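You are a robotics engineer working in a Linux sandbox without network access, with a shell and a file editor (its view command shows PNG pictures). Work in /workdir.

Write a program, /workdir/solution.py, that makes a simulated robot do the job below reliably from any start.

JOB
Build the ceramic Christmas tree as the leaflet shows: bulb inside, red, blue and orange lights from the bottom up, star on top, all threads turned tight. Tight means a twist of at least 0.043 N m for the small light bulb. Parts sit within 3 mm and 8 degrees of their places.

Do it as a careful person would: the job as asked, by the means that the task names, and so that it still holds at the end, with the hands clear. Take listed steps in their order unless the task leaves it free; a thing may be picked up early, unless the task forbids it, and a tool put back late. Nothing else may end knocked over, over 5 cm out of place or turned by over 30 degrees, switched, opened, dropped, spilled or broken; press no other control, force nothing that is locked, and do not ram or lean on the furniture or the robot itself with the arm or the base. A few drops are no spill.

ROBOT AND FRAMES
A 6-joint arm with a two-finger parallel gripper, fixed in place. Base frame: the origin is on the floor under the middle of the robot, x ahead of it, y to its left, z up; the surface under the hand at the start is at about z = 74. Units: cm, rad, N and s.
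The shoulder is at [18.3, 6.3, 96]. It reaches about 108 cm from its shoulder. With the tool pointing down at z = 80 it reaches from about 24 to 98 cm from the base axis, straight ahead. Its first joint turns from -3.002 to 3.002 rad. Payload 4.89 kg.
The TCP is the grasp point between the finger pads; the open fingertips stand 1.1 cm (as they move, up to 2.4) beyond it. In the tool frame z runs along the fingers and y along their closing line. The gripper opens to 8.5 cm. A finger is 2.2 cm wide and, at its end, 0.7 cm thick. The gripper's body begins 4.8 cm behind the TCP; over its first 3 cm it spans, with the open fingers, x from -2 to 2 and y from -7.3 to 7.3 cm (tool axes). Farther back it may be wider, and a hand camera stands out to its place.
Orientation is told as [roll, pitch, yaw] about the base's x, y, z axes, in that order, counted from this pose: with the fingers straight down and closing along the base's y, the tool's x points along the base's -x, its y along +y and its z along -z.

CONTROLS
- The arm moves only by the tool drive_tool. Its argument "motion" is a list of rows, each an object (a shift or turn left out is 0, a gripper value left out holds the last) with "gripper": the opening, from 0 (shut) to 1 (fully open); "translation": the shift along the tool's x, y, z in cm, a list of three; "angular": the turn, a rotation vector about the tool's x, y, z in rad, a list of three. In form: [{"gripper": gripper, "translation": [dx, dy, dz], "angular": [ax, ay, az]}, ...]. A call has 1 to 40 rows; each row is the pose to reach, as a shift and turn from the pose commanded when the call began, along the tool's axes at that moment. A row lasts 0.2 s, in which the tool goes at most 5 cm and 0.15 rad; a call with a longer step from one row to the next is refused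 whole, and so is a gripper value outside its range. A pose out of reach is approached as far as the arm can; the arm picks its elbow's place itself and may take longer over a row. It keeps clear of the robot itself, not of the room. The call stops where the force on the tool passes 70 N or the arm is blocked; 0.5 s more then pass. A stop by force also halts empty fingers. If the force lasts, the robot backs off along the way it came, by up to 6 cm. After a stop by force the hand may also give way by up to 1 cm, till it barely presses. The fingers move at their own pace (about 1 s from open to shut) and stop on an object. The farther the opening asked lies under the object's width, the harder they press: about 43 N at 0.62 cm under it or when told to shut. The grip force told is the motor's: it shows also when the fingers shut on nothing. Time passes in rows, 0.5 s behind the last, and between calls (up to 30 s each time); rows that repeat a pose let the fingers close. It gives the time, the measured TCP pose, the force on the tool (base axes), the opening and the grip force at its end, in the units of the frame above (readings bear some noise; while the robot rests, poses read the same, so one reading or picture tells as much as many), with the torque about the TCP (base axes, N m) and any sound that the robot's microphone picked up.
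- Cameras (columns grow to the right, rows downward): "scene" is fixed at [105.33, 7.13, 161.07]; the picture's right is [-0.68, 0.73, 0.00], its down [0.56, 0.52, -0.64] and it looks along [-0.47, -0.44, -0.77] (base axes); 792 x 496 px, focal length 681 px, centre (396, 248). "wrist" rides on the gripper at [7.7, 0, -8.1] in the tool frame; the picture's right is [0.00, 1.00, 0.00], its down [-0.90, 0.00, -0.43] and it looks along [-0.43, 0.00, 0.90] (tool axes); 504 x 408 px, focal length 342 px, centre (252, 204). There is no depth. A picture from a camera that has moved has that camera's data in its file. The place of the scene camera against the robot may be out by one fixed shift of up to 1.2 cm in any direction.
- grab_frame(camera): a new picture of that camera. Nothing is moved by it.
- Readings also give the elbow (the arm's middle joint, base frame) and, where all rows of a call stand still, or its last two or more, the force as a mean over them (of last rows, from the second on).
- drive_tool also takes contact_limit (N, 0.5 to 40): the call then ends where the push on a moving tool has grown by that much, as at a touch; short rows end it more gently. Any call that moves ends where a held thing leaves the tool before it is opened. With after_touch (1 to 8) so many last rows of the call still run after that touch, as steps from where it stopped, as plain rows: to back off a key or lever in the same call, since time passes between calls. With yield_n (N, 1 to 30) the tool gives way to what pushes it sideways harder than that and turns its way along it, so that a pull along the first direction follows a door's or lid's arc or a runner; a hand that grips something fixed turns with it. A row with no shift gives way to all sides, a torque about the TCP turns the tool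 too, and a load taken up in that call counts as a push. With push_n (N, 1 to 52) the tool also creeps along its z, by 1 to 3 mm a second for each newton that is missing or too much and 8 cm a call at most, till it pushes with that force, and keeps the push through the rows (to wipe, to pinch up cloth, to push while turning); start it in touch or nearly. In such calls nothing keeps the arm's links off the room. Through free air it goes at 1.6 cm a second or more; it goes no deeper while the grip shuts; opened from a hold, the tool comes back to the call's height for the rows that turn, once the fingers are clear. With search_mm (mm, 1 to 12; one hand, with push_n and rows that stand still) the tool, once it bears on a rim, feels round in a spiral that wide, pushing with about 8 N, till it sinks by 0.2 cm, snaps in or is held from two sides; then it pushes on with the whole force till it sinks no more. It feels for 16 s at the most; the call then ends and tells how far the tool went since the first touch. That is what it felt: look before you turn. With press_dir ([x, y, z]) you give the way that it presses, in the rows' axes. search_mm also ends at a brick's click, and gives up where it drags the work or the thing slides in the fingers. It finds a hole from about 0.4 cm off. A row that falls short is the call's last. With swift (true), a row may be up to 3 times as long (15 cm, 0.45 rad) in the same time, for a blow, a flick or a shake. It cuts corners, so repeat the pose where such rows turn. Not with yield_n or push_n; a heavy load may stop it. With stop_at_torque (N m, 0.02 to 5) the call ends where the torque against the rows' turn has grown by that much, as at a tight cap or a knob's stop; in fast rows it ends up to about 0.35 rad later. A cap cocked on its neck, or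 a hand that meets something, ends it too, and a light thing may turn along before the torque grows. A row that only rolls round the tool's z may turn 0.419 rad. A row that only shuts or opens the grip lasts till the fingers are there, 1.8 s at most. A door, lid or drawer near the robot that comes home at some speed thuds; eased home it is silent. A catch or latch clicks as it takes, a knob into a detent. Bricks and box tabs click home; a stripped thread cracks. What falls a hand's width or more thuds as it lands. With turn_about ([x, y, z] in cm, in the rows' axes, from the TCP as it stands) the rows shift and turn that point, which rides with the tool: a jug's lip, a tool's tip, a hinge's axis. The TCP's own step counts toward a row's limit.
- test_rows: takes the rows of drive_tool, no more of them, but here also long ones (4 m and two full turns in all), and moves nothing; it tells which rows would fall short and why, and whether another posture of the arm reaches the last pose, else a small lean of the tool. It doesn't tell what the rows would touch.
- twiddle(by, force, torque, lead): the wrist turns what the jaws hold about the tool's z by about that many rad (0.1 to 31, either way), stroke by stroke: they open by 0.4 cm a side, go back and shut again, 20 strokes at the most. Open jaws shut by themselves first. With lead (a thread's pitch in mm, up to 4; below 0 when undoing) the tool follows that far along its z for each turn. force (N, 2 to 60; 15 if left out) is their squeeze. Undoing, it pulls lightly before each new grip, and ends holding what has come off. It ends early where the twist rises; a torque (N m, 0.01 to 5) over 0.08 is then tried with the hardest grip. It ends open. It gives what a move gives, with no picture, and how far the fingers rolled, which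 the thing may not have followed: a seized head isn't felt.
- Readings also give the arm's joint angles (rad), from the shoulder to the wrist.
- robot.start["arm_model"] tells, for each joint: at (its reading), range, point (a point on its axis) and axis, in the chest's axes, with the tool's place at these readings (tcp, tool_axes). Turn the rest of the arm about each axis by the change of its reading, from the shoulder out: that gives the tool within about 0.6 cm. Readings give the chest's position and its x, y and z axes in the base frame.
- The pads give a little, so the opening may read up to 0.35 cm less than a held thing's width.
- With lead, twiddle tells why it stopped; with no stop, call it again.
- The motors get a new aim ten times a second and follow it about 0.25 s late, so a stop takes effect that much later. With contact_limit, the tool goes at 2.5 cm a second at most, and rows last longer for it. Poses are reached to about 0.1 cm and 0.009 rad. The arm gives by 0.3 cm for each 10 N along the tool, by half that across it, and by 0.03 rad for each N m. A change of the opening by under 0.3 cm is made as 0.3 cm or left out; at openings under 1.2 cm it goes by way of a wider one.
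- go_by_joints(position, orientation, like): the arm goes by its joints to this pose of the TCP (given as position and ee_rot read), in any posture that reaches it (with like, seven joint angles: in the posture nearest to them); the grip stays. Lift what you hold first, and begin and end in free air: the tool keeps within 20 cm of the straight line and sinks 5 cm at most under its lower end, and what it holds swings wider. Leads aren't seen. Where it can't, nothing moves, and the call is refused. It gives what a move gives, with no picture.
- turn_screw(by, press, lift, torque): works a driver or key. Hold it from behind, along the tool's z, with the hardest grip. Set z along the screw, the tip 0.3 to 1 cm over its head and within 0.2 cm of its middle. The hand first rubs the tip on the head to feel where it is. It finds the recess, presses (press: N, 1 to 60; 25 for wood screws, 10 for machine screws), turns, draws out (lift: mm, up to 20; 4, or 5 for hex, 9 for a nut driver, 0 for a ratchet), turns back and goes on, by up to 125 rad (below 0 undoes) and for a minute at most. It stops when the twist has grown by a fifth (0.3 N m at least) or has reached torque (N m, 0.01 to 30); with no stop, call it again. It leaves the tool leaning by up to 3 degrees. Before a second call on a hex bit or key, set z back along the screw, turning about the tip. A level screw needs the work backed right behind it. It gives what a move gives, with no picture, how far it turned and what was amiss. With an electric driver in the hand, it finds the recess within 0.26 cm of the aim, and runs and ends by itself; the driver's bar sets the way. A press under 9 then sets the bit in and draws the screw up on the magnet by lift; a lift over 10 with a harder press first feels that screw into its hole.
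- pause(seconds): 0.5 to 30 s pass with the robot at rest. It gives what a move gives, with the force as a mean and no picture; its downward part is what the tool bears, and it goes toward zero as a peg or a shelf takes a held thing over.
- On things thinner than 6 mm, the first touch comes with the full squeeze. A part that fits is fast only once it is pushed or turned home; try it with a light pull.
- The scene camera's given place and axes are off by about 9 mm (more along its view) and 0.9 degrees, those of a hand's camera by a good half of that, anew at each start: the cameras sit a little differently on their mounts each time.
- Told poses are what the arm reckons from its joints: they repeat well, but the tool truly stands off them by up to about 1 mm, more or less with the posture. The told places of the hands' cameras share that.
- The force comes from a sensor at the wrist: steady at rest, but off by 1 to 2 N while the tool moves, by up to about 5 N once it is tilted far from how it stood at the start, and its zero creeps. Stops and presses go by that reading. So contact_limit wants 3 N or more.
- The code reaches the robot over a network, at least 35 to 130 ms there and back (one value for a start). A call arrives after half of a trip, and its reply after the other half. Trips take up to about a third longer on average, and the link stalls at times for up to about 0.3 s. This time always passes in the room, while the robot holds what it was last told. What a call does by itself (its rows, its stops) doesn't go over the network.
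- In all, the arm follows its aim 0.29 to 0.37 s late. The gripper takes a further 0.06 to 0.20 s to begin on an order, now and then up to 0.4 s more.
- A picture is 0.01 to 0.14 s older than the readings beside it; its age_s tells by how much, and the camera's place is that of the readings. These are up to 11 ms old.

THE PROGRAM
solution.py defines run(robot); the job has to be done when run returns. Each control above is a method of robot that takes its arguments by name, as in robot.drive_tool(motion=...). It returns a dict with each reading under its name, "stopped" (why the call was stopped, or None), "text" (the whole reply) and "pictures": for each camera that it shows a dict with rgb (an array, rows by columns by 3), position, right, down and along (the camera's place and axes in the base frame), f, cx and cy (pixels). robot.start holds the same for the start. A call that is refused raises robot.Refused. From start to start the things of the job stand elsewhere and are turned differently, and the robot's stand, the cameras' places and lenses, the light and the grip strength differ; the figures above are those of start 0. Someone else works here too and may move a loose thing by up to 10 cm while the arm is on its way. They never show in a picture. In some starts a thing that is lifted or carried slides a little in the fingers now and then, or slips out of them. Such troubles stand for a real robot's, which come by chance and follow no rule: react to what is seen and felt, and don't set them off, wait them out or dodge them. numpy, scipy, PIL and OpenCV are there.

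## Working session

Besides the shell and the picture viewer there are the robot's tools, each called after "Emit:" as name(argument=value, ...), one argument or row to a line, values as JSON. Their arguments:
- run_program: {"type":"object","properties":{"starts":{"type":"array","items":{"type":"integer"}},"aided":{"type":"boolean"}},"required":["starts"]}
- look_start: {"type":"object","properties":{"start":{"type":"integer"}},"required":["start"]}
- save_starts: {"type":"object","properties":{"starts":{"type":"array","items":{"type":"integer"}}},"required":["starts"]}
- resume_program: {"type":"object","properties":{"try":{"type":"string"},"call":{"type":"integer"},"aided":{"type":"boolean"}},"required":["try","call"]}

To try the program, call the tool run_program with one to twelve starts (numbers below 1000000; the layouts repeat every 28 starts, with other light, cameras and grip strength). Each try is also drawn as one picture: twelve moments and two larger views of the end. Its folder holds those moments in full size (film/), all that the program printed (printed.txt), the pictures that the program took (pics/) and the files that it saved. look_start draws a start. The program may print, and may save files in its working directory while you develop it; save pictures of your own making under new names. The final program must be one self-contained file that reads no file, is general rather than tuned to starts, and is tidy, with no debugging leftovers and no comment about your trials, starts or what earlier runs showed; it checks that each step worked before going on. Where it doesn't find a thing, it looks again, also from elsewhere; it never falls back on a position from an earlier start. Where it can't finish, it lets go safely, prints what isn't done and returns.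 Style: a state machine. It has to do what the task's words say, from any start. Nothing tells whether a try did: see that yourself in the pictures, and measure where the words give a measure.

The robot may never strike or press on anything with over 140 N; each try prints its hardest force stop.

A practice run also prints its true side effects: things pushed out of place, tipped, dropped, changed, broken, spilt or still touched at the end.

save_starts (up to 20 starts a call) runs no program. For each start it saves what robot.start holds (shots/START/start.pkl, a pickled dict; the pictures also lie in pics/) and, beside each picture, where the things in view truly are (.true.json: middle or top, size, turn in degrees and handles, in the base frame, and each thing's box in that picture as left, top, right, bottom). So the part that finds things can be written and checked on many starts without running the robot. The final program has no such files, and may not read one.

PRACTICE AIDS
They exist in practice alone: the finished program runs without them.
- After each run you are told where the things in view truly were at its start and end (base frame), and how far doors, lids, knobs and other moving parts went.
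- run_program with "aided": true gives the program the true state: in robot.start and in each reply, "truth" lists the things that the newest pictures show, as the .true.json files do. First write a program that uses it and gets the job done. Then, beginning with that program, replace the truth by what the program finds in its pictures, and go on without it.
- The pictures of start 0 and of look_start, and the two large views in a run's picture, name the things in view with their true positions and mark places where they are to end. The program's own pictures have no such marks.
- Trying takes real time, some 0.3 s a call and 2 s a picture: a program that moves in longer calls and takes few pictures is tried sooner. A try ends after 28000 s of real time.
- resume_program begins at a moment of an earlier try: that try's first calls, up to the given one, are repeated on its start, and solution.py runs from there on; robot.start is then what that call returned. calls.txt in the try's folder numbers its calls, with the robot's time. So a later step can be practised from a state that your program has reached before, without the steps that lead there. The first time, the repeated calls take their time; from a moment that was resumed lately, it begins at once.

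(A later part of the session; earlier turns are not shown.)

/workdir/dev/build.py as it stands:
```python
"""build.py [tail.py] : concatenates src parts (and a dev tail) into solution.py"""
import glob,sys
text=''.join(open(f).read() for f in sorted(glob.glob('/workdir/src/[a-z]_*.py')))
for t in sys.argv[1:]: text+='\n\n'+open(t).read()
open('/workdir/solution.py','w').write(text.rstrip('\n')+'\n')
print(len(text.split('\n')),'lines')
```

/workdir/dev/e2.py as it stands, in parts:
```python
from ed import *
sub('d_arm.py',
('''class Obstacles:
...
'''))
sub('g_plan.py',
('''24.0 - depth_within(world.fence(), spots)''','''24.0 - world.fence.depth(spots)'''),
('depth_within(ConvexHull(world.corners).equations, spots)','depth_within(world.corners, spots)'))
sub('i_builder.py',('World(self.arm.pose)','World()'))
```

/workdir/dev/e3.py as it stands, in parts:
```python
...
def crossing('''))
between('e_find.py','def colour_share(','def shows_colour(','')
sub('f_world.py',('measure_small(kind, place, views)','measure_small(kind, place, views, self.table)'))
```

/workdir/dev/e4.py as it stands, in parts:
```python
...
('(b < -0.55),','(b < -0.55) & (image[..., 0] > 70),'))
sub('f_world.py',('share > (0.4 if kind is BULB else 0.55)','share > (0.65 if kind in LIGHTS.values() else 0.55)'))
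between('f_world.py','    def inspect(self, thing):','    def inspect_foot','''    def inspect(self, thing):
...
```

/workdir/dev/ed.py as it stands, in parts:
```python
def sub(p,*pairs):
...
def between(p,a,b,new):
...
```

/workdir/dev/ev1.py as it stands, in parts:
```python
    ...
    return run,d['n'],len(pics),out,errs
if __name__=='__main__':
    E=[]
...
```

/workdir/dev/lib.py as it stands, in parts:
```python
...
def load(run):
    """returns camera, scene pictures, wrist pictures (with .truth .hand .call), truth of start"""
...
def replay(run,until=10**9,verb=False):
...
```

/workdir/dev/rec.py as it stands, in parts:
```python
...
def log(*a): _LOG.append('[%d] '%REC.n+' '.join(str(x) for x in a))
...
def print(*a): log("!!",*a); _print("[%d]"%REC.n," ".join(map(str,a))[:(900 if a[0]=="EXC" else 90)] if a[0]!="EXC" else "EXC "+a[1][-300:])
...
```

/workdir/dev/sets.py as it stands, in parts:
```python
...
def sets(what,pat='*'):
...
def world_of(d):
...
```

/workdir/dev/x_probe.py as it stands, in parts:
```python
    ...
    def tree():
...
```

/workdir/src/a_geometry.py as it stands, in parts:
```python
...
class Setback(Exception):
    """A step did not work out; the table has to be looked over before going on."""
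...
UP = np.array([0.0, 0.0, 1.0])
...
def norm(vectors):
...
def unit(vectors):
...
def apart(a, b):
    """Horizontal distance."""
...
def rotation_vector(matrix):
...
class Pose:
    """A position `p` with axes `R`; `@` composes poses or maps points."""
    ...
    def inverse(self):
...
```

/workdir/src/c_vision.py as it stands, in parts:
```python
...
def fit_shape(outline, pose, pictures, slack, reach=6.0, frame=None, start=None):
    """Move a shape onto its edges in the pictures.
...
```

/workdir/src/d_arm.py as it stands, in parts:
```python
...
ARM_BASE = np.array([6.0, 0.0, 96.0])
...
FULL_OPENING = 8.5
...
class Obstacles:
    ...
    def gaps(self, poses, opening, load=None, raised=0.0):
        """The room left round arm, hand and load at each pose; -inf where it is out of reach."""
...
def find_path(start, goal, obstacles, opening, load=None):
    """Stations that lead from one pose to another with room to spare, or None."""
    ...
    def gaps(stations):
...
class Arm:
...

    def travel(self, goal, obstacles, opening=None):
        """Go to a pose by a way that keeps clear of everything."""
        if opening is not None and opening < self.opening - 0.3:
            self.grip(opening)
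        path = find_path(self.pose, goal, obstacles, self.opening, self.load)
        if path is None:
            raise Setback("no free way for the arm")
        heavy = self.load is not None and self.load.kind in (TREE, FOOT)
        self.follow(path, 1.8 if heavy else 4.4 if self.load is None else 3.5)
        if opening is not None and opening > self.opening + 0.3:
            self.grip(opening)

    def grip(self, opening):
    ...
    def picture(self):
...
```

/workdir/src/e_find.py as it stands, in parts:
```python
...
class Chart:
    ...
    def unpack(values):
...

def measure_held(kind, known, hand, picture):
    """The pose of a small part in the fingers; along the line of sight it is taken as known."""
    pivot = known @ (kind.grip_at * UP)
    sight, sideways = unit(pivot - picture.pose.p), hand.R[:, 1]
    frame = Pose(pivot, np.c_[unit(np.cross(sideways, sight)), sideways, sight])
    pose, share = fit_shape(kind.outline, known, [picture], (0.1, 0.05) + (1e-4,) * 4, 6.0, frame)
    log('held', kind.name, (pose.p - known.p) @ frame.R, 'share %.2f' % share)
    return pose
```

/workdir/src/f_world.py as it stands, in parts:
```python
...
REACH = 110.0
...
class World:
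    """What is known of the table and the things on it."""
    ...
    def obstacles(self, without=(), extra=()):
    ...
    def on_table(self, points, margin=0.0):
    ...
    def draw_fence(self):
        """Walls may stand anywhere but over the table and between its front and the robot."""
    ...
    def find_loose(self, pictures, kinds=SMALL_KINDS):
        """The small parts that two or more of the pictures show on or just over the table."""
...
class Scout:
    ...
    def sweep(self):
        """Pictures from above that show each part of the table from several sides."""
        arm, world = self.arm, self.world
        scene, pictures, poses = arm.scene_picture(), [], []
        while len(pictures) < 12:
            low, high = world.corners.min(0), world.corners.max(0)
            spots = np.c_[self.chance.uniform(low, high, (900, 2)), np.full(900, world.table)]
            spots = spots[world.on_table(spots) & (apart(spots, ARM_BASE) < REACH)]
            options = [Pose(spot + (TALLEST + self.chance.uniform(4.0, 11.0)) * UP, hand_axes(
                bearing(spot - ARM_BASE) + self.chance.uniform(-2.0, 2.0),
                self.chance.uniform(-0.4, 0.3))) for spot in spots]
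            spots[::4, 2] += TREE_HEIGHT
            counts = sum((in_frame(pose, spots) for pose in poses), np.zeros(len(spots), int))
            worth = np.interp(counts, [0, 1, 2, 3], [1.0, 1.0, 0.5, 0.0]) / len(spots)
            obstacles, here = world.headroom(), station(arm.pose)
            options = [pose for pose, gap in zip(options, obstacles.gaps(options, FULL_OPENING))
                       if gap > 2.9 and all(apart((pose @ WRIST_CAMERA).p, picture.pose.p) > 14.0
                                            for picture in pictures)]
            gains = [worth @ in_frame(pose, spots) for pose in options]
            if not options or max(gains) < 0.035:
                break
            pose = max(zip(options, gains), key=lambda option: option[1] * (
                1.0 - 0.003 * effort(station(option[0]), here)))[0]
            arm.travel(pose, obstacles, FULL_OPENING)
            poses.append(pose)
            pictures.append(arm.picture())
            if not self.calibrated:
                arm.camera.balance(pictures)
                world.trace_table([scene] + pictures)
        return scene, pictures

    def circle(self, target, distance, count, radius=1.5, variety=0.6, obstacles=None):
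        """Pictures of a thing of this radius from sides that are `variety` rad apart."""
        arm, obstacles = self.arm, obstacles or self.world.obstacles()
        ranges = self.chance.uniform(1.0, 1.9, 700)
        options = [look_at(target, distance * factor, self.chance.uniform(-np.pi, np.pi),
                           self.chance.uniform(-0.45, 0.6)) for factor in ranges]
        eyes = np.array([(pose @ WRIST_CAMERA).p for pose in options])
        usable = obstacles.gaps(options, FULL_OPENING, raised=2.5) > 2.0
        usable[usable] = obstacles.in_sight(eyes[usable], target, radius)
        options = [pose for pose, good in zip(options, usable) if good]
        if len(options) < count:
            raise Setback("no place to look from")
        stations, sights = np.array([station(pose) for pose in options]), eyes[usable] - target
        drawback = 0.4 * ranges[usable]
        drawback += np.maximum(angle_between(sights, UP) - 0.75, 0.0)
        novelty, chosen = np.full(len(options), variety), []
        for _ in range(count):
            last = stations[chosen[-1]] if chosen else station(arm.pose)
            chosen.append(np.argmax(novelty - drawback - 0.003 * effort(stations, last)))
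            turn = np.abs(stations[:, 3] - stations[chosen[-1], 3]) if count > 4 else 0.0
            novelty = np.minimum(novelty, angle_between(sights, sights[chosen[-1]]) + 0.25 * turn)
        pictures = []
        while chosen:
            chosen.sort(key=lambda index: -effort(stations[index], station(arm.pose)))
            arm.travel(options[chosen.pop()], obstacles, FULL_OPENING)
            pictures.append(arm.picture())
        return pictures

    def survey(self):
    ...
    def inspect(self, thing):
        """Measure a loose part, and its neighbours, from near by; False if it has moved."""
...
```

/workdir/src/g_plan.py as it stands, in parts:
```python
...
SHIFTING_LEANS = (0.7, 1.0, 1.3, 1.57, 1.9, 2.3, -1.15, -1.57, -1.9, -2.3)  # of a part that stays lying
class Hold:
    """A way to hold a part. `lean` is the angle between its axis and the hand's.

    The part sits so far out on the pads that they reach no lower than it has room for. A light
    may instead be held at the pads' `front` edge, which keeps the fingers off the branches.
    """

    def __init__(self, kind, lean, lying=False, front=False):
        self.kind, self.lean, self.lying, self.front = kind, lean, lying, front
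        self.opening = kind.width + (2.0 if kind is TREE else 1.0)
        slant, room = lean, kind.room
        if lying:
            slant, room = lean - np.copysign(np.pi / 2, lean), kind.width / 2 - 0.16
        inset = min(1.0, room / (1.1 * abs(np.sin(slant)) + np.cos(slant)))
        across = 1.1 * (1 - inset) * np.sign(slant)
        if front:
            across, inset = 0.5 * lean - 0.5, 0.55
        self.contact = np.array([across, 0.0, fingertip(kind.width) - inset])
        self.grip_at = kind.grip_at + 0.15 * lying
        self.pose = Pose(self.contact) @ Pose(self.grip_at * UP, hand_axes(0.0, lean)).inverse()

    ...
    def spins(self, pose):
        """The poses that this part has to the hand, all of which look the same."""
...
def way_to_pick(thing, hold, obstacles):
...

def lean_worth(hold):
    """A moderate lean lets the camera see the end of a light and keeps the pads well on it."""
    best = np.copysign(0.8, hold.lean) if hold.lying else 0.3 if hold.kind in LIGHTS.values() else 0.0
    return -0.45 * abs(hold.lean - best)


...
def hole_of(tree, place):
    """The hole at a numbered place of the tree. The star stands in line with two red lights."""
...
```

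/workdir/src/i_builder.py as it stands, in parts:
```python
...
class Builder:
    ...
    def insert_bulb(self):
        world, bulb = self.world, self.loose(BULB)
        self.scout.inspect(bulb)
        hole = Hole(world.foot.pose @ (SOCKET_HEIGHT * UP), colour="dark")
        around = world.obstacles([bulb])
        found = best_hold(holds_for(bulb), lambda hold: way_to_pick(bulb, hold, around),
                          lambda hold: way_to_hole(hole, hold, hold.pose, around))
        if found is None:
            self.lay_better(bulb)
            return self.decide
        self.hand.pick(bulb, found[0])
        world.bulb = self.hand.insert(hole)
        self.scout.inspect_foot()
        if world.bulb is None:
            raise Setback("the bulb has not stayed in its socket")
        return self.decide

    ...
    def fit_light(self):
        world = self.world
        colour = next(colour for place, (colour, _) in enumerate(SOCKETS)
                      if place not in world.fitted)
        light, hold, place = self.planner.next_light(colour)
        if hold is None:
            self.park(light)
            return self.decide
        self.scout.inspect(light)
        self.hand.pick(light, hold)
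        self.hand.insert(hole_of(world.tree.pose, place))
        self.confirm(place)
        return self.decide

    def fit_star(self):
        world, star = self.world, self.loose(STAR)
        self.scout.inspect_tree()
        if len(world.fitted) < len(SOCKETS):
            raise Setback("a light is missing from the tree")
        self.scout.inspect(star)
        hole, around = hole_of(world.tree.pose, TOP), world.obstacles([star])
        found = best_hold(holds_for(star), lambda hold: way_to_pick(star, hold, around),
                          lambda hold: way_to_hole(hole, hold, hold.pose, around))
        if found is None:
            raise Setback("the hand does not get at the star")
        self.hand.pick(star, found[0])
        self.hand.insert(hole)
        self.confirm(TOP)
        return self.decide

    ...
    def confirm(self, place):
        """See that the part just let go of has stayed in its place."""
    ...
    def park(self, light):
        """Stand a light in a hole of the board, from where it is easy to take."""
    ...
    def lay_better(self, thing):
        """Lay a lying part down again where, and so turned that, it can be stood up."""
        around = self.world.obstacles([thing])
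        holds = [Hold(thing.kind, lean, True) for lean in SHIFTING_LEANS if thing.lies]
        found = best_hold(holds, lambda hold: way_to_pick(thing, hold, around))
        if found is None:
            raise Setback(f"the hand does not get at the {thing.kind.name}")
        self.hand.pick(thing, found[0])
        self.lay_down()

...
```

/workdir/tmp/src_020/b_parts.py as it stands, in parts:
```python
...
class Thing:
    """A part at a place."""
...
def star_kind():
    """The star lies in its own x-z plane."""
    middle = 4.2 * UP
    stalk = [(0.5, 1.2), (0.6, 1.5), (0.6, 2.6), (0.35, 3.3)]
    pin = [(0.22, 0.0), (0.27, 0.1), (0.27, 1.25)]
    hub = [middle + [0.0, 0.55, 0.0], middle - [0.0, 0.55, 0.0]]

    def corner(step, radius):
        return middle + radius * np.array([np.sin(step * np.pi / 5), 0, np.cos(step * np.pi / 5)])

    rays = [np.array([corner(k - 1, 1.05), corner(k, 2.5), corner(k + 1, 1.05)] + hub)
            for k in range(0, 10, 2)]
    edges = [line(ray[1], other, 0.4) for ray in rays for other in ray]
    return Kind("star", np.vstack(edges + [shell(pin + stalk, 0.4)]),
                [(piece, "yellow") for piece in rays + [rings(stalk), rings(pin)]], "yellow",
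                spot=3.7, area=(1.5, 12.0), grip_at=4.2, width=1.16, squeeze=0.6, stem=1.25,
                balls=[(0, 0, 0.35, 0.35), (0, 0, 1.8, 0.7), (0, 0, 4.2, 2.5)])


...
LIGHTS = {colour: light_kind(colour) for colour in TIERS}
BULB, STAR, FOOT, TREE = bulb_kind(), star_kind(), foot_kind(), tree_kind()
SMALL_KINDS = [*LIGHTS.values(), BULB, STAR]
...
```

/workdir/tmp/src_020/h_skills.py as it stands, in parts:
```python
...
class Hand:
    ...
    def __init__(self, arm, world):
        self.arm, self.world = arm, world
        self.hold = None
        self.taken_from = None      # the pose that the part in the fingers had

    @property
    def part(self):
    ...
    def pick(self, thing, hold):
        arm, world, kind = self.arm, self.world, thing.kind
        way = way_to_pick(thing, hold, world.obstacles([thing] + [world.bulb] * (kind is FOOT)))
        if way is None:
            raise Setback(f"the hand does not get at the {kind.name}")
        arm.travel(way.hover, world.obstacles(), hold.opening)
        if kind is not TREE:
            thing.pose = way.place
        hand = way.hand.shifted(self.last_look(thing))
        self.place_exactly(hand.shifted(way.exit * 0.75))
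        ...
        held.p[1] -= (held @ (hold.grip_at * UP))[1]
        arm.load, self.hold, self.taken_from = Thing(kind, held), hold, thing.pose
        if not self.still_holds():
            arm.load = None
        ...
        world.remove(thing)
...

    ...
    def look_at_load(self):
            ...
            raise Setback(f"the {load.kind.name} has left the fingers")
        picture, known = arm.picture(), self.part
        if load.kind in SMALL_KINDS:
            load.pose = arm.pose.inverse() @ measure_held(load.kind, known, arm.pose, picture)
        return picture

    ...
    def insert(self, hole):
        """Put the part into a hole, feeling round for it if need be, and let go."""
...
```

View /tmp/a.png

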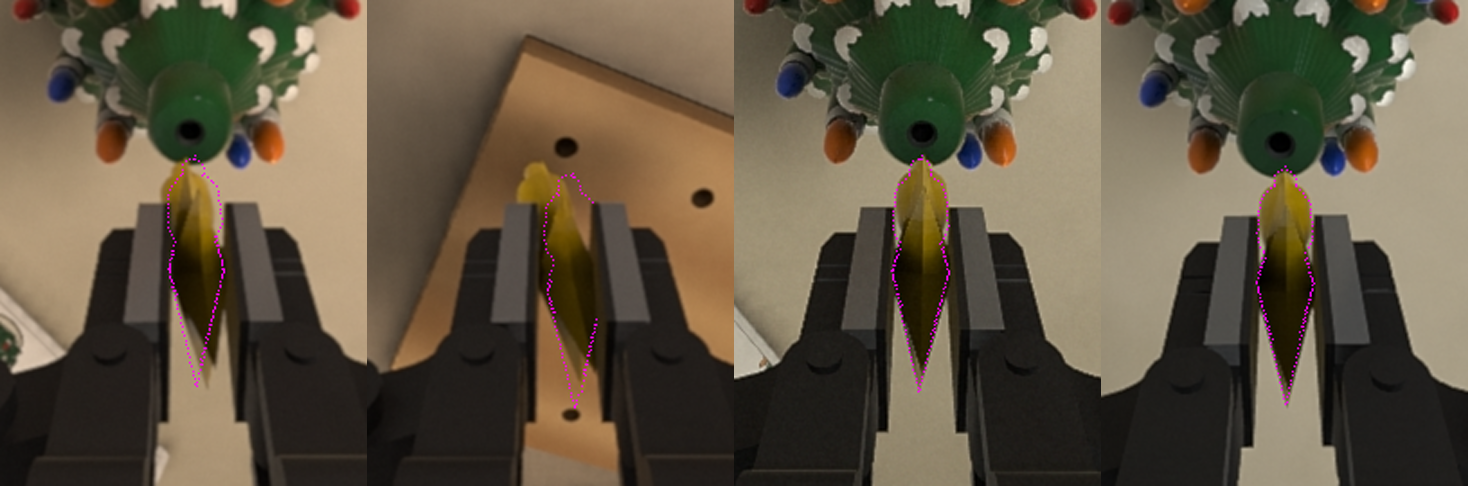

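```bash
cd /workdir/dev; cat > e5.py <<'E'
from ed import *
sub('b_parts.py',('grip_at=4.2, width=1.16, squeeze=0.6, stem=1.25,','grip_at=2.35, room=0.7, width=1.2, squeeze=0.6, stem=1.25,'))
between('e_find.py','def measure_held(',None,'''def measure_held(kind, taken, last, hand, picture):
    """The pose of a small part that was `taken` so, and may have slid down or swivelled since."""
    pivot, sideways = taken @ (kind.grip_at * UP), hand.R[:, 1]
    frame = Pose(pivot, np.c_[unit(np.cross(sideways, UP)), sideways, UP])
    pose, share = fit_shape(kind.outline, taken, [picture], (1e-4, 0.05, 0.3, 1e-4, 0.15, 1e-4),
                            10.0, frame, last)
    turn = rotation_vector(pose.R @ taken.R.T) @ sideways
    if abs(turn) < (0.08 if kind in LIGHTS.values() else 0.2):
        pose, share = fit_shape(kind.outline, taken, [picture], (1e-4, 0.05, 0.3, 1e-4, 1e-4, 1e-4),
                                10.0, frame)
    log('held', kind.name, (pose @ (kind.grip_at * UP) - pivot) @ frame.R, 'turn %.2f share %.2f' % (turn, share))
    return pose


''')
sub('h_skills.py',
('''        picture, known = arm.picture(), self.part
        if load.kind in SMALL_KINDS:
            load.pose = arm.pose.inverse() @ measure_held(load.kind, known, arm.pose, picture)
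''','''        picture = arm.picture()
        if load.kind in SMALL_KINDS:
            load.pose = arm.pose.inverse() @ measure_held(
                load.kind, arm.pose @ self.taken_so, self.part, arm.pose, picture)
'''),
('''        self.taken_from = None      # the pose that the part in the fingers had
''','''        self.taken_from = None      # the pose that the part in the fingers had
        self.taken_so = None        # and how it sat in them at first
'''),
('''        arm.load, self.hold, self.taken_from = Thing(kind, held), hold, thing.pose
''','''        arm.load, self.hold = Thing(kind, held), hold
        self.taken_from, self.taken_so = thing.pose, held
'''))
sub('i_builder.py',
('''        self.scout.inspect(bulb)
''','''        if not self.scout.inspect(bulb):
            return self.decide
'''),
('''        self.scout.inspect(light)
        self.hand.pick(light, hold)
        self.hand.insert(hole_of(world.tree.pose, place))
        self.confirm(place)
''','''        elif self.scout.inspect(light):
            self.hand.pick(light, hold)
            self.hand.insert(hole_of(world.tree.pose, place))
            self.confirm(place)
'''),
('''            self.park(light)
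            return self.decide
        elif''','''            self.park(light)
        elif'''),
('''        self.scout.inspect(star)
''','''        if not self.scout.inspect(star):
            return self.decide
'''),
('''        self.scout.inspect(light)
        around =''','''        if not self.scout.inspect(light):
            return
        around ='''))
E
python e5.py; cat > q11.py <<'E'
from sets import *
for run,d in sets('loose','020_start6'):
    w=world_of(d); F=w.find_loose([unpack(p) for p in d['pics']],[BULB]); print(d['n'],len(d['pics']),[(f.spot,f.pose.axis) for f in F],[(t['centre'],t['yaw']) for t in d['truth'] if 'small' in t['name']])
print([(t['name'],t['centre'],t['yaw']) for t in d['truth'] if norm(np.array(t['centre'])-[34.6,-73.4,75])<18])
E
python q11.py; python v.py 020_start6 107
```

```text
46 21 [(array([ 33.94, -73.71,  75.06]), array([-0.91, -0.42, -0.  ]))] [([34.6, -73.4, 75.1], 24.0)]
99 12 [(array([ 33.94, -73.7 ,  75.06]), array([-0.9 , -0.43, -0.  ]))] [([34.6, -73.4, 75.1], 24.0)]
109 2 [(array([ 33.95, -73.73,  75.06]), array([-0.91, -0.42, -0.  ]))] [([34.6, -73.4, 75.1], 24.0)]
138 13 [(array([ 33.89, -73.73,  75.06]), array([-0.91, -0.42, -0.  ]))] [([34.6, -73.4, 75.1], 24.0)]
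148 2 [(array([ 33.97, -73.72,  75.06]), array([-0.91, -0.42,  0.  ]))] [([34.6, -73.4, 75.1], 24.0)]
[('red peg light', [48.2, -75.6, 75.9], -52.0), ('red peg light', [23.9, -59.2, 75.9], 159.0), ('blue peg light', [27.7, -58.8, 75.9], 99.0), ('tree star', [47.7, -67.0, 78.1], 179.0), ('small light bulb', [34.6, -73.4, 75.1], 24.0), ('bulb holder', [36.5, -68.0, 75.0], 180.0), ('star holder', [47.7, -67.0, 75.0], 179.0)]
```

View /tmp/a.png

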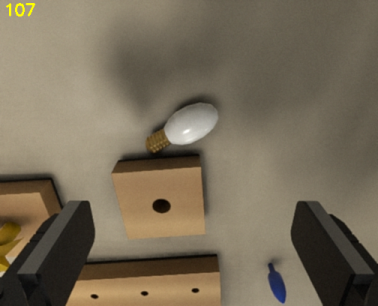

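```bash
cd /workdir/dev; cat > e6.py <<'E'
from ed import *
sub('g_plan.py',
('''    may instead be held at the pads' `front` edge, which keeps the fingers off the branches.
    """

    def __init__(self, kind, lean, lying=False, front=False):
        self.kind, self.lean, self.lying, self.front = kind, lean, lying, front
        self.opening = kind.width + (2.0 if kind is TREE else 1.0)
''','''    may instead be held at the pads' `front` edge, which keeps the fingers off the branches, and
    a part that lies in a tight spot in one `corner` of them (-1 or 1).
    """

    def __init__(self, kind, lean, lying=False, front=False, corner=0):
        self.kind, self.lean, self.lying = kind, lean, lying
        self.opening = kind.width + (2.0 if kind is TREE else 0.6 if corner else 1.0)
'''),
('''            across, inset = 0.5 * lean - 0.5, 0.55
''','''            across, inset = 0.5 * lean - 0.5, 0.55
        if corner:
            across, inset = 0.75 * corner, min(room, 0.55)
'''),
('''def lean_worth(hold):''','''def shifting_holds(kind):
    """The holds with which a lying part can be taken and laid down elsewhere."""
    return ([Hold(kind, lean, True) for lean in SHIFTING_LEANS]
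            + [Hold(kind, lean, True, corner=corner) for lean in (1.57, -1.57) for corner in (-1, 1)])


def lean_worth(hold):'''))
sub('i_builder.py',('''        holds = [Hold(thing.kind, lean, True) for lean in SHIFTING_LEANS if thing.lies]
''','''        holds = shifting_holds(thing.kind) if thing.lies else []
'''))
# views that cannot be reached are skipped
sub('d_arm.py',
('''    def travel(self, goal, obstacles, opening=None):
        """Go to a pose by a way that keeps clear of everything."""
        if opening is not None and opening < self.opening - 0.3:
            self.grip(opening)
        path = find_path(self.pose, goal, obstacles, self.opening, self.load)
        if path is None:
            raise Setback("no free way for the arm")
''','''    def travel(self, goal, obstacles, opening=None):
        if not self.try_travel(goal, obstacles, opening):
            raise Setback("no free way for the arm")

    def try_travel(self, goal, obstacles, opening=None):
        """Go to a pose by a way that keeps clear of everything; False if there is none."""
        if opening is not None and opening < self.opening - 0.3:
            self.grip(opening)
        path = find_path(self.pose, goal, obstacles, self.opening, self.load)
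        if path is None:
            return False
'''),
('''            self.grip(opening)

    def grip(''','''            self.grip(opening)
        return True

    def grip('''))
sub('f_world.py',
('''        while len(pictures) < 12:
''','''        for _ in range(14):
'''),
('''            spots = spots[world.on_table(spots) & (apart(spots, ARM_BASE) < REACH)]
''','''            spots = spots[world.on_table(spots, -4.0) & (apart(spots, ARM_BASE) < REACH)]
'''),
('''            arm.travel(pose, obstacles, FULL_OPENING)
            poses.append(pose)
''','''            if not arm.try_travel(pose, obstacles, FULL_OPENING):
                continue
            poses.append(pose)
'''),
('''            arm.travel(options[chosen.pop()], obstacles, FULL_OPENING)
            pictures.append(arm.picture())
        return pictures
''','''            if arm.try_travel(options[chosen.pop()], obstacles, FULL_OPENING):
                pictures.append(arm.picture())
        if len(pictures) < max(count - 1, 2):
            raise Setback("no free way to a place to look from")
        return pictures
'''))
E
python e6.py; cat > q12.py <<'E'
import os; os.environ['SRC']='/workdir/tmp/src_020'
import lib_old as o
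def world_at(run,n):
    """world of an old run, carried over to the present code"""
    import lib
    b,r=o.replay(run,n); w=lib.World(); v=b.world
    K={k.name:k for k in lib.SMALL_KINDS+[lib.FOOT,lib.TREE,lib.BOARD,lib.BLOCK,lib.LEAFLET]}
    T=lambda t: t and lib.Thing(K[t.kind.name],lib.Pose(t.pose.p,t.pose.R))
    for a in ('leaflet','board','foot','tree','bulb'): setattr(w,a,T(getattr(v,a)))
    w.blocks=[T(t) for t in v.blocks]; w.loose=[T(t) for t in v.loose]; w.table=v.table; w.corners=v.corners; w.fitted=v.fitted; w.bulb_tight=v.bulb_tight; w.draw_fence()
    return w,lib.Pose(b.arm.pose.p,b.arm.pose.R),b
if __name__=='__main__':
    from lib import *
    w,hand,b=world_at('020_start6',109)
    bulb=[t for t in w.loose if t.kind is BULB][0]; ar=w.obstacles([bulb]); print([k.pose.p for k in w.blocks])
    for h in shifting_holds(BULB):
        way=way_to_pick(bulb,h,ar); hand=h.spins(bulb.pose)[0]@h.pose.inverse(); print(h.lean,h.contact,way and round(way.worth,2),ar.gaps([hand],h.opening))
E
python q12.py
```

```text
insert_bulb: the bulb is not to be seen
insert_bulb: the hand does not get at the bulb
[array([ 36.48, -68.05,  73.95]), array([ 47.75, -67.05,  73.96])]
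0.7 [-0.4   0.    1.75] None [-9.4]
1.0 [-0.38  0.    1.72] None [-3.9]
1.3 [-0.28  0.    1.63] None [-0.35]
1.57 [-0.07  0.    1.44] None [-0.4]
1.9 [0.31 0.   1.66] None [-0.36]
2.3 [0.4  0.   1.74] None [-1.64]
-1.15 [0.34 0.   1.69] None [-2.4]
-1.57 [0.07 0.   1.44] None [-0.4]
-1.9 [-0.31  0.    1.66] None [-0.36]
-2.3 [-0.4   0.    1.74] None [-0.44]
1.57 [-0.75  0.    1.83] None [-0.27]
1.57 [0.75 0.   1.83] 0.72 [0.36]
-1.57 [-0.75  0.    1.83] 0.7 [0.36]
-1.57 [0.75 0.   1.83] None [-0.27]
```

```bash
cd /workdir && wc -l src/*.py && python dev/build.py dev/rec.py && wc -l solution.py
```

```text
   153 src/a_geometry.py
   163 src/b_parts.py
   396 src/c_vision.py
   304 src/d_arm.py
   189 src/e_find.py
   352 src/f_world.py
   273 src/g_plan.py
   189 src/h_skills.py
   285 src/i_builder.py
  2304 total
2333 lines
2332 solution.py
```

```bash
cd /workdir && cat src/i_builder.py
```

```text
# ---------------------------------------------------------------------------------------------
# The job
# ---------------------------------------------------------------------------------------------

class Builder:
    """The state machine. Each state is a method that returns the next state."""

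    MOST_SETBACKS = 30
    MOST_SETBACKS_IN_A_ROW = 4
    MOST_STEPS = 200

    def __init__(self, robot):
        self.arm = Arm(robot)
        self.world = World()
        self.scout = Scout(self.arm, self.world)
        self.planner = Planner(self.world)
        self.hand = Hand(self.arm, self.world)
        self.site = None

    def run(self):
        state, setbacks = self.survey, []
        for _ in range(self.MOST_STEPS):
            try:
                log('STATE', state.__name__)
                state = state()
            except (Setback, self.arm.robot.Refused) as trouble:
                print(f"{state.__name__}: {trouble}")
                setbacks.append(len(self.undone()))
                if (len(setbacks) >= self.MOST_SETBACKS
                        or setbacks.count(setbacks[-1]) >= self.MOST_SETBACKS_IN_A_ROW):
                    break
                state = self.recover
            if state is None:
                print("The tree is built.")
                return
        self.give_up()

    def undone(self):
        world = self.world
        steps = ["bulb screwed tight"] * (not world.bulb_tight)
        steps += ["tree on its foot"] * (not world.tree_on_foot)
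        return steps + [f"{seat(Pose(), place).kind.name} (place {place + 1})"
                        for place in range(TOP + 1) if place not in world.fitted]

    def loose(self, kind):
        for thing in self.world.loose:
            if thing.kind is kind:
                return thing
        raise Setback(f"the {kind.name} is not to be seen")

    # -- States ---------------------------------------------------------------------------------

    def survey(self):
        self.scout.survey()
        return self.decide

    def decide(self):
        """Go on with the first step of the leaflet that is not done."""
        world = self.world
        if not world.tree_on_foot:
            if self.site is None:
                self.site = self.planner.choose_site()
                log('site', self.site, 'foot', world.foot.pose.p)
            if self.planner.in_the_way(self.site):
                return self.make_room
            if apart(world.foot.pose.p, self.site) > 1.5:
                return self.move_foot
            if world.bulb is None:
                return self.insert_bulb
            return self.place_tree if world.bulb_tight else self.tighten_bulb
        if len(world.fitted - {TOP}) < len(SOCKETS):
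            return self.fit_light
        return self.check if TOP in world.fitted else self.fit_star

    def make_room(self):
        """Stand a light that the tree would hit in the board."""
        lights = self.planner.in_the_way(self.site)
        self.park(max(lights, key=lambda light: self.room_round(light)))
        return self.decide

    def move_foot(self):
        """Bring the foot to where the hand gets at all sides of the tree."""
        world, foot = self.world, self.world.foot
        around = world.obstacles([foot, world.bulb])
        places = [upright(self.site, foot.pose.yaw + spin) for spin in SPINS]
        found = best_hold(holds_for(foot), lambda hold: way_to_pick(foot, hold, around),
                          lambda hold: best_way(places, hold, hold.pose, around, 5.0))
        if found is None:
            self.site = None
            raise Setback("the foot cannot be carried")
        self.hand.pick(foot, found[0])
        world.foot = self.hand.set_down(places)
        world.foot.pose = upright((*world.foot.pose.p[:2], world.table))
        self.scout.inspect_foot()
        return self.decide

    def insert_bulb(self):
        world, bulb = self.world, self.loose(BULB)
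        if not self.scout.inspect(bulb):
            return self.decide
        hole = Hole(world.foot.pose @ (SOCKET_HEIGHT * UP), colour="dark")
        around = world.obstacles([bulb])
        found = best_hold(holds_for(bulb), lambda hold: way_to_pick(bulb, hold, around),
                          lambda hold: way_to_hole(hole, hold, hold.pose, around))
        if found is None:
            self.lay_better(bulb)
            return self.decide
        self.hand.pick(bulb, found[0])
        world.bulb = self.hand.insert(hole)
        self.scout.inspect_foot()
        if world.bulb is None:
            raise Setback("the bulb has not stayed in its socket")
        return self.decide

    def tighten_bulb(self):
        world = self.world
        self.hand.screw_in(world.bulb)
        world.bulb_tight = True
        self.scout.inspect_foot()
        return self.decide

    def place_tree(self):
        world, tree = self.world, self.world.tree
        yaws = [yaw for _, yaw in self.planner.tree_yaws(world.foot.pose.p)] or [0.0]
        self.scout.inspect_tree()
        around, bare = world.obstacles([tree]), world.obstacles([tree, world.foot, world.bulb])
        collar = collar_of(world.foot.pose)
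        found = best_hold(holds_for(tree), lambda hold: way_to_pick(tree, hold, around),
                          lambda hold: way_to_hole(collar, hold, hold.pose, bare))
        if found is None:
            raise Setback("the hand does not get at the tree")
        self.hand.pick(tree, found[0])
        for yaw in yaws:
            collar.yaws = yaw + np.arange(4) * np.pi / 2
            if way_to_hole(collar, found[0], self.arm.load.pose, bare):
                break
        world.tree = self.hand.insert(collar)
        self.scout.inspect_tree()
        log('tree on foot', world.tree.pose.p - world.foot.pose.p, 'tilt %.3f' % world.tree.pose.tilt)
        return self.decide

    def fit_light(self):
        world = self.world
        colour = next(colour for place, (colour, _) in enumerate(SOCKETS)
                      if place not in world.fitted)
        light, hold, place = self.planner.next_light(colour)
        if hold is None:
            self.park(light)
        elif self.scout.inspect(light):
            self.hand.pick(light, hold)
            self.hand.insert(hole_of(world.tree.pose, place))
            self.confirm(place)
        return self.decide

    def fit_star(self):
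        world, star = self.world, self.loose(STAR)
        self.scout.inspect_tree()
        if len(world.fitted) < len(SOCKETS):
            raise Setback("a light is missing from the tree")
        if not self.scout.inspect(star):
            return self.decide
        hole, around = hole_of(world.tree.pose, TOP), world.obstacles([star])
        found = best_hold(holds_for(star), lambda hold: way_to_pick(star, hold, around),
                          lambda hold: way_to_hole(hole, hold, hold.pose, around))
        if found is None:
            raise Setback("the hand does not get at the star")
        self.hand.pick(star, found[0])
        self.hand.insert(hole)
        self.confirm(TOP)
        return self.decide

    def check(self):
        """Look the finished tree over, and take the hand away."""
        self.scout.inspect_tree()
        if self.undone():
            raise Setback("a part is missing from the tree")
        self.scout.rise()
        return None

    def recover(self):
        """Free the hand, then look at everything anew."""
        self.put_away()
        return self.survey

    def give_up(self):
        for step in (self.put_away, self.scout.rise):
            try:
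                step()
            except (Setback, self.arm.robot.Refused) as trouble:
                print(f"give_up: {trouble}")
        print("Not done: " + (", ".join(self.undone()) or "the last check") + ".")

    # -- Steps that several states share --------------------------------------------------------

    def room_round(self, thing):
        return min(apart(thing.spot, other.spot) for other in self.world.loose + [self.world.foot]
                   if other is not thing)

    def confirm(self, place):
        """See that the part just let go of has stayed in its place."""
        self.world.fitted.add(place)
        if not shows_colour(seat(self.world.tree.pose, place), [self.arm.picture()]):
            raise Setback("a part has not stayed on the tree")

    def board_hole_for(self, hold, held, obstacles):
        """The (way, hole) of the board's best free hole, or (None, None)."""
        tall = [thing.pose.p for thing in (self.world.foot, self.world.tree) if thing is not None]
        holes = sorted(self.planner.free_board_holes(), key=lambda hole: -min(
            [apart(hole.mouth, thing.spot) for thing in self.world.loose]
            + [0.3 * apart(hole.mouth, spot) for spot in tall + [self.site] if spot is not None]))
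        for hole in holes:
            way = way_to_hole(hole, hold, held, obstacles)
            if way is not None:
                return way, hole
        return None, None

    def park(self, light):
        """Stand a light in a hole of the board, from where it is easy to take."""
        if not self.scout.inspect(light):
            return
        around = self.world.obstacles([light])
        found = best_hold(holds_for(light), lambda hold: way_to_pick(light, hold, around),
                          lambda hold: self.board_hole_for(hold, hold.pose, around)[0])
        if found is None and light.lies:
            return self.lay_better(light)
        if found is None:
            raise Setback(f"the hand does not get at a {light.kind.name}")
        self.hand.pick(light, found[0])
        self.stand_in_board()

    def stand_in_board(self):
        world = self.world
        hole = self.board_hole_for(self.hand.hold, self.arm.load.pose, world.obstacles())[1]
        if hole is None:
            raise Setback("the hand does not get at the board")
        light = self.hand.insert(hole)
        light.pose = upright(hole.mouth - light.kind.stem * UP)
        world.loose.append(light)
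        if not shows_colour(light, [self.arm.picture()]):
            raise Setback(f"the {light.kind.name} has not stayed in the board")

    def lay_better(self, thing):
        """Lay a lying part down again where, and so turned that, it can be stood up."""
        around = self.world.obstacles([thing])
        holds = shifting_holds(thing.kind) if thing.lies else []
        found = best_hold(holds, lambda hold: way_to_pick(thing, hold, around))
        if found is None:
            raise Setback(f"the hand does not get at the {thing.kind.name}")
        self.hand.pick(thing, found[0])
        self.lay_down()

    def lay_down(self):
        """Put the part down, the way up that it had, on a free spot where it is easy to take."""
        world, kind, before = self.world, self.arm.load.kind, self.hand.taken_from
        obstacles, middle = world.obstacles(), before @ (kind.spot * UP)
        before = before.shifted((world.table - (before @ kind.surface)[:, 2].min()) * UP)
        for spot in self.planner.resting_spots(kind, middle, self.site):
            places = [before.turned(rotation(turn * UP), middle).shifted((spot - middle) * [1, 1, 0])
                      for turn in SPINS[::2]]
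            places = [place for place in places if easy_to_take(Thing(kind, place), obstacles)]
            if places and best_way(places, self.hand.hold, self.arm.load.pose, obstacles, 5.0):
                world.put(self.hand.set_down(places))
                return
        raise Setback(f"there is no free spot for the {kind.name}")

    def put_away(self):
        """Leave the hand empty and open, with what it held put down safely."""
        arm, hand = self.arm, self.hand
        if hand.still_holds():
            try:
                if arm.load.kind in (BULB, TREE, FOOT):
                    self.world.put(hand.set_down([hand.taken_from]))
                else:
                    self.stand_in_board()
            except Setback as trouble:
                print(f"put_away: {trouble}")
        if hand.still_holds():
            self.lay_down()
        arm.load = None
        if arm.opening < 2.0:
            arm.grip(2.4)


def run(robot):
    Builder(robot).run()
```

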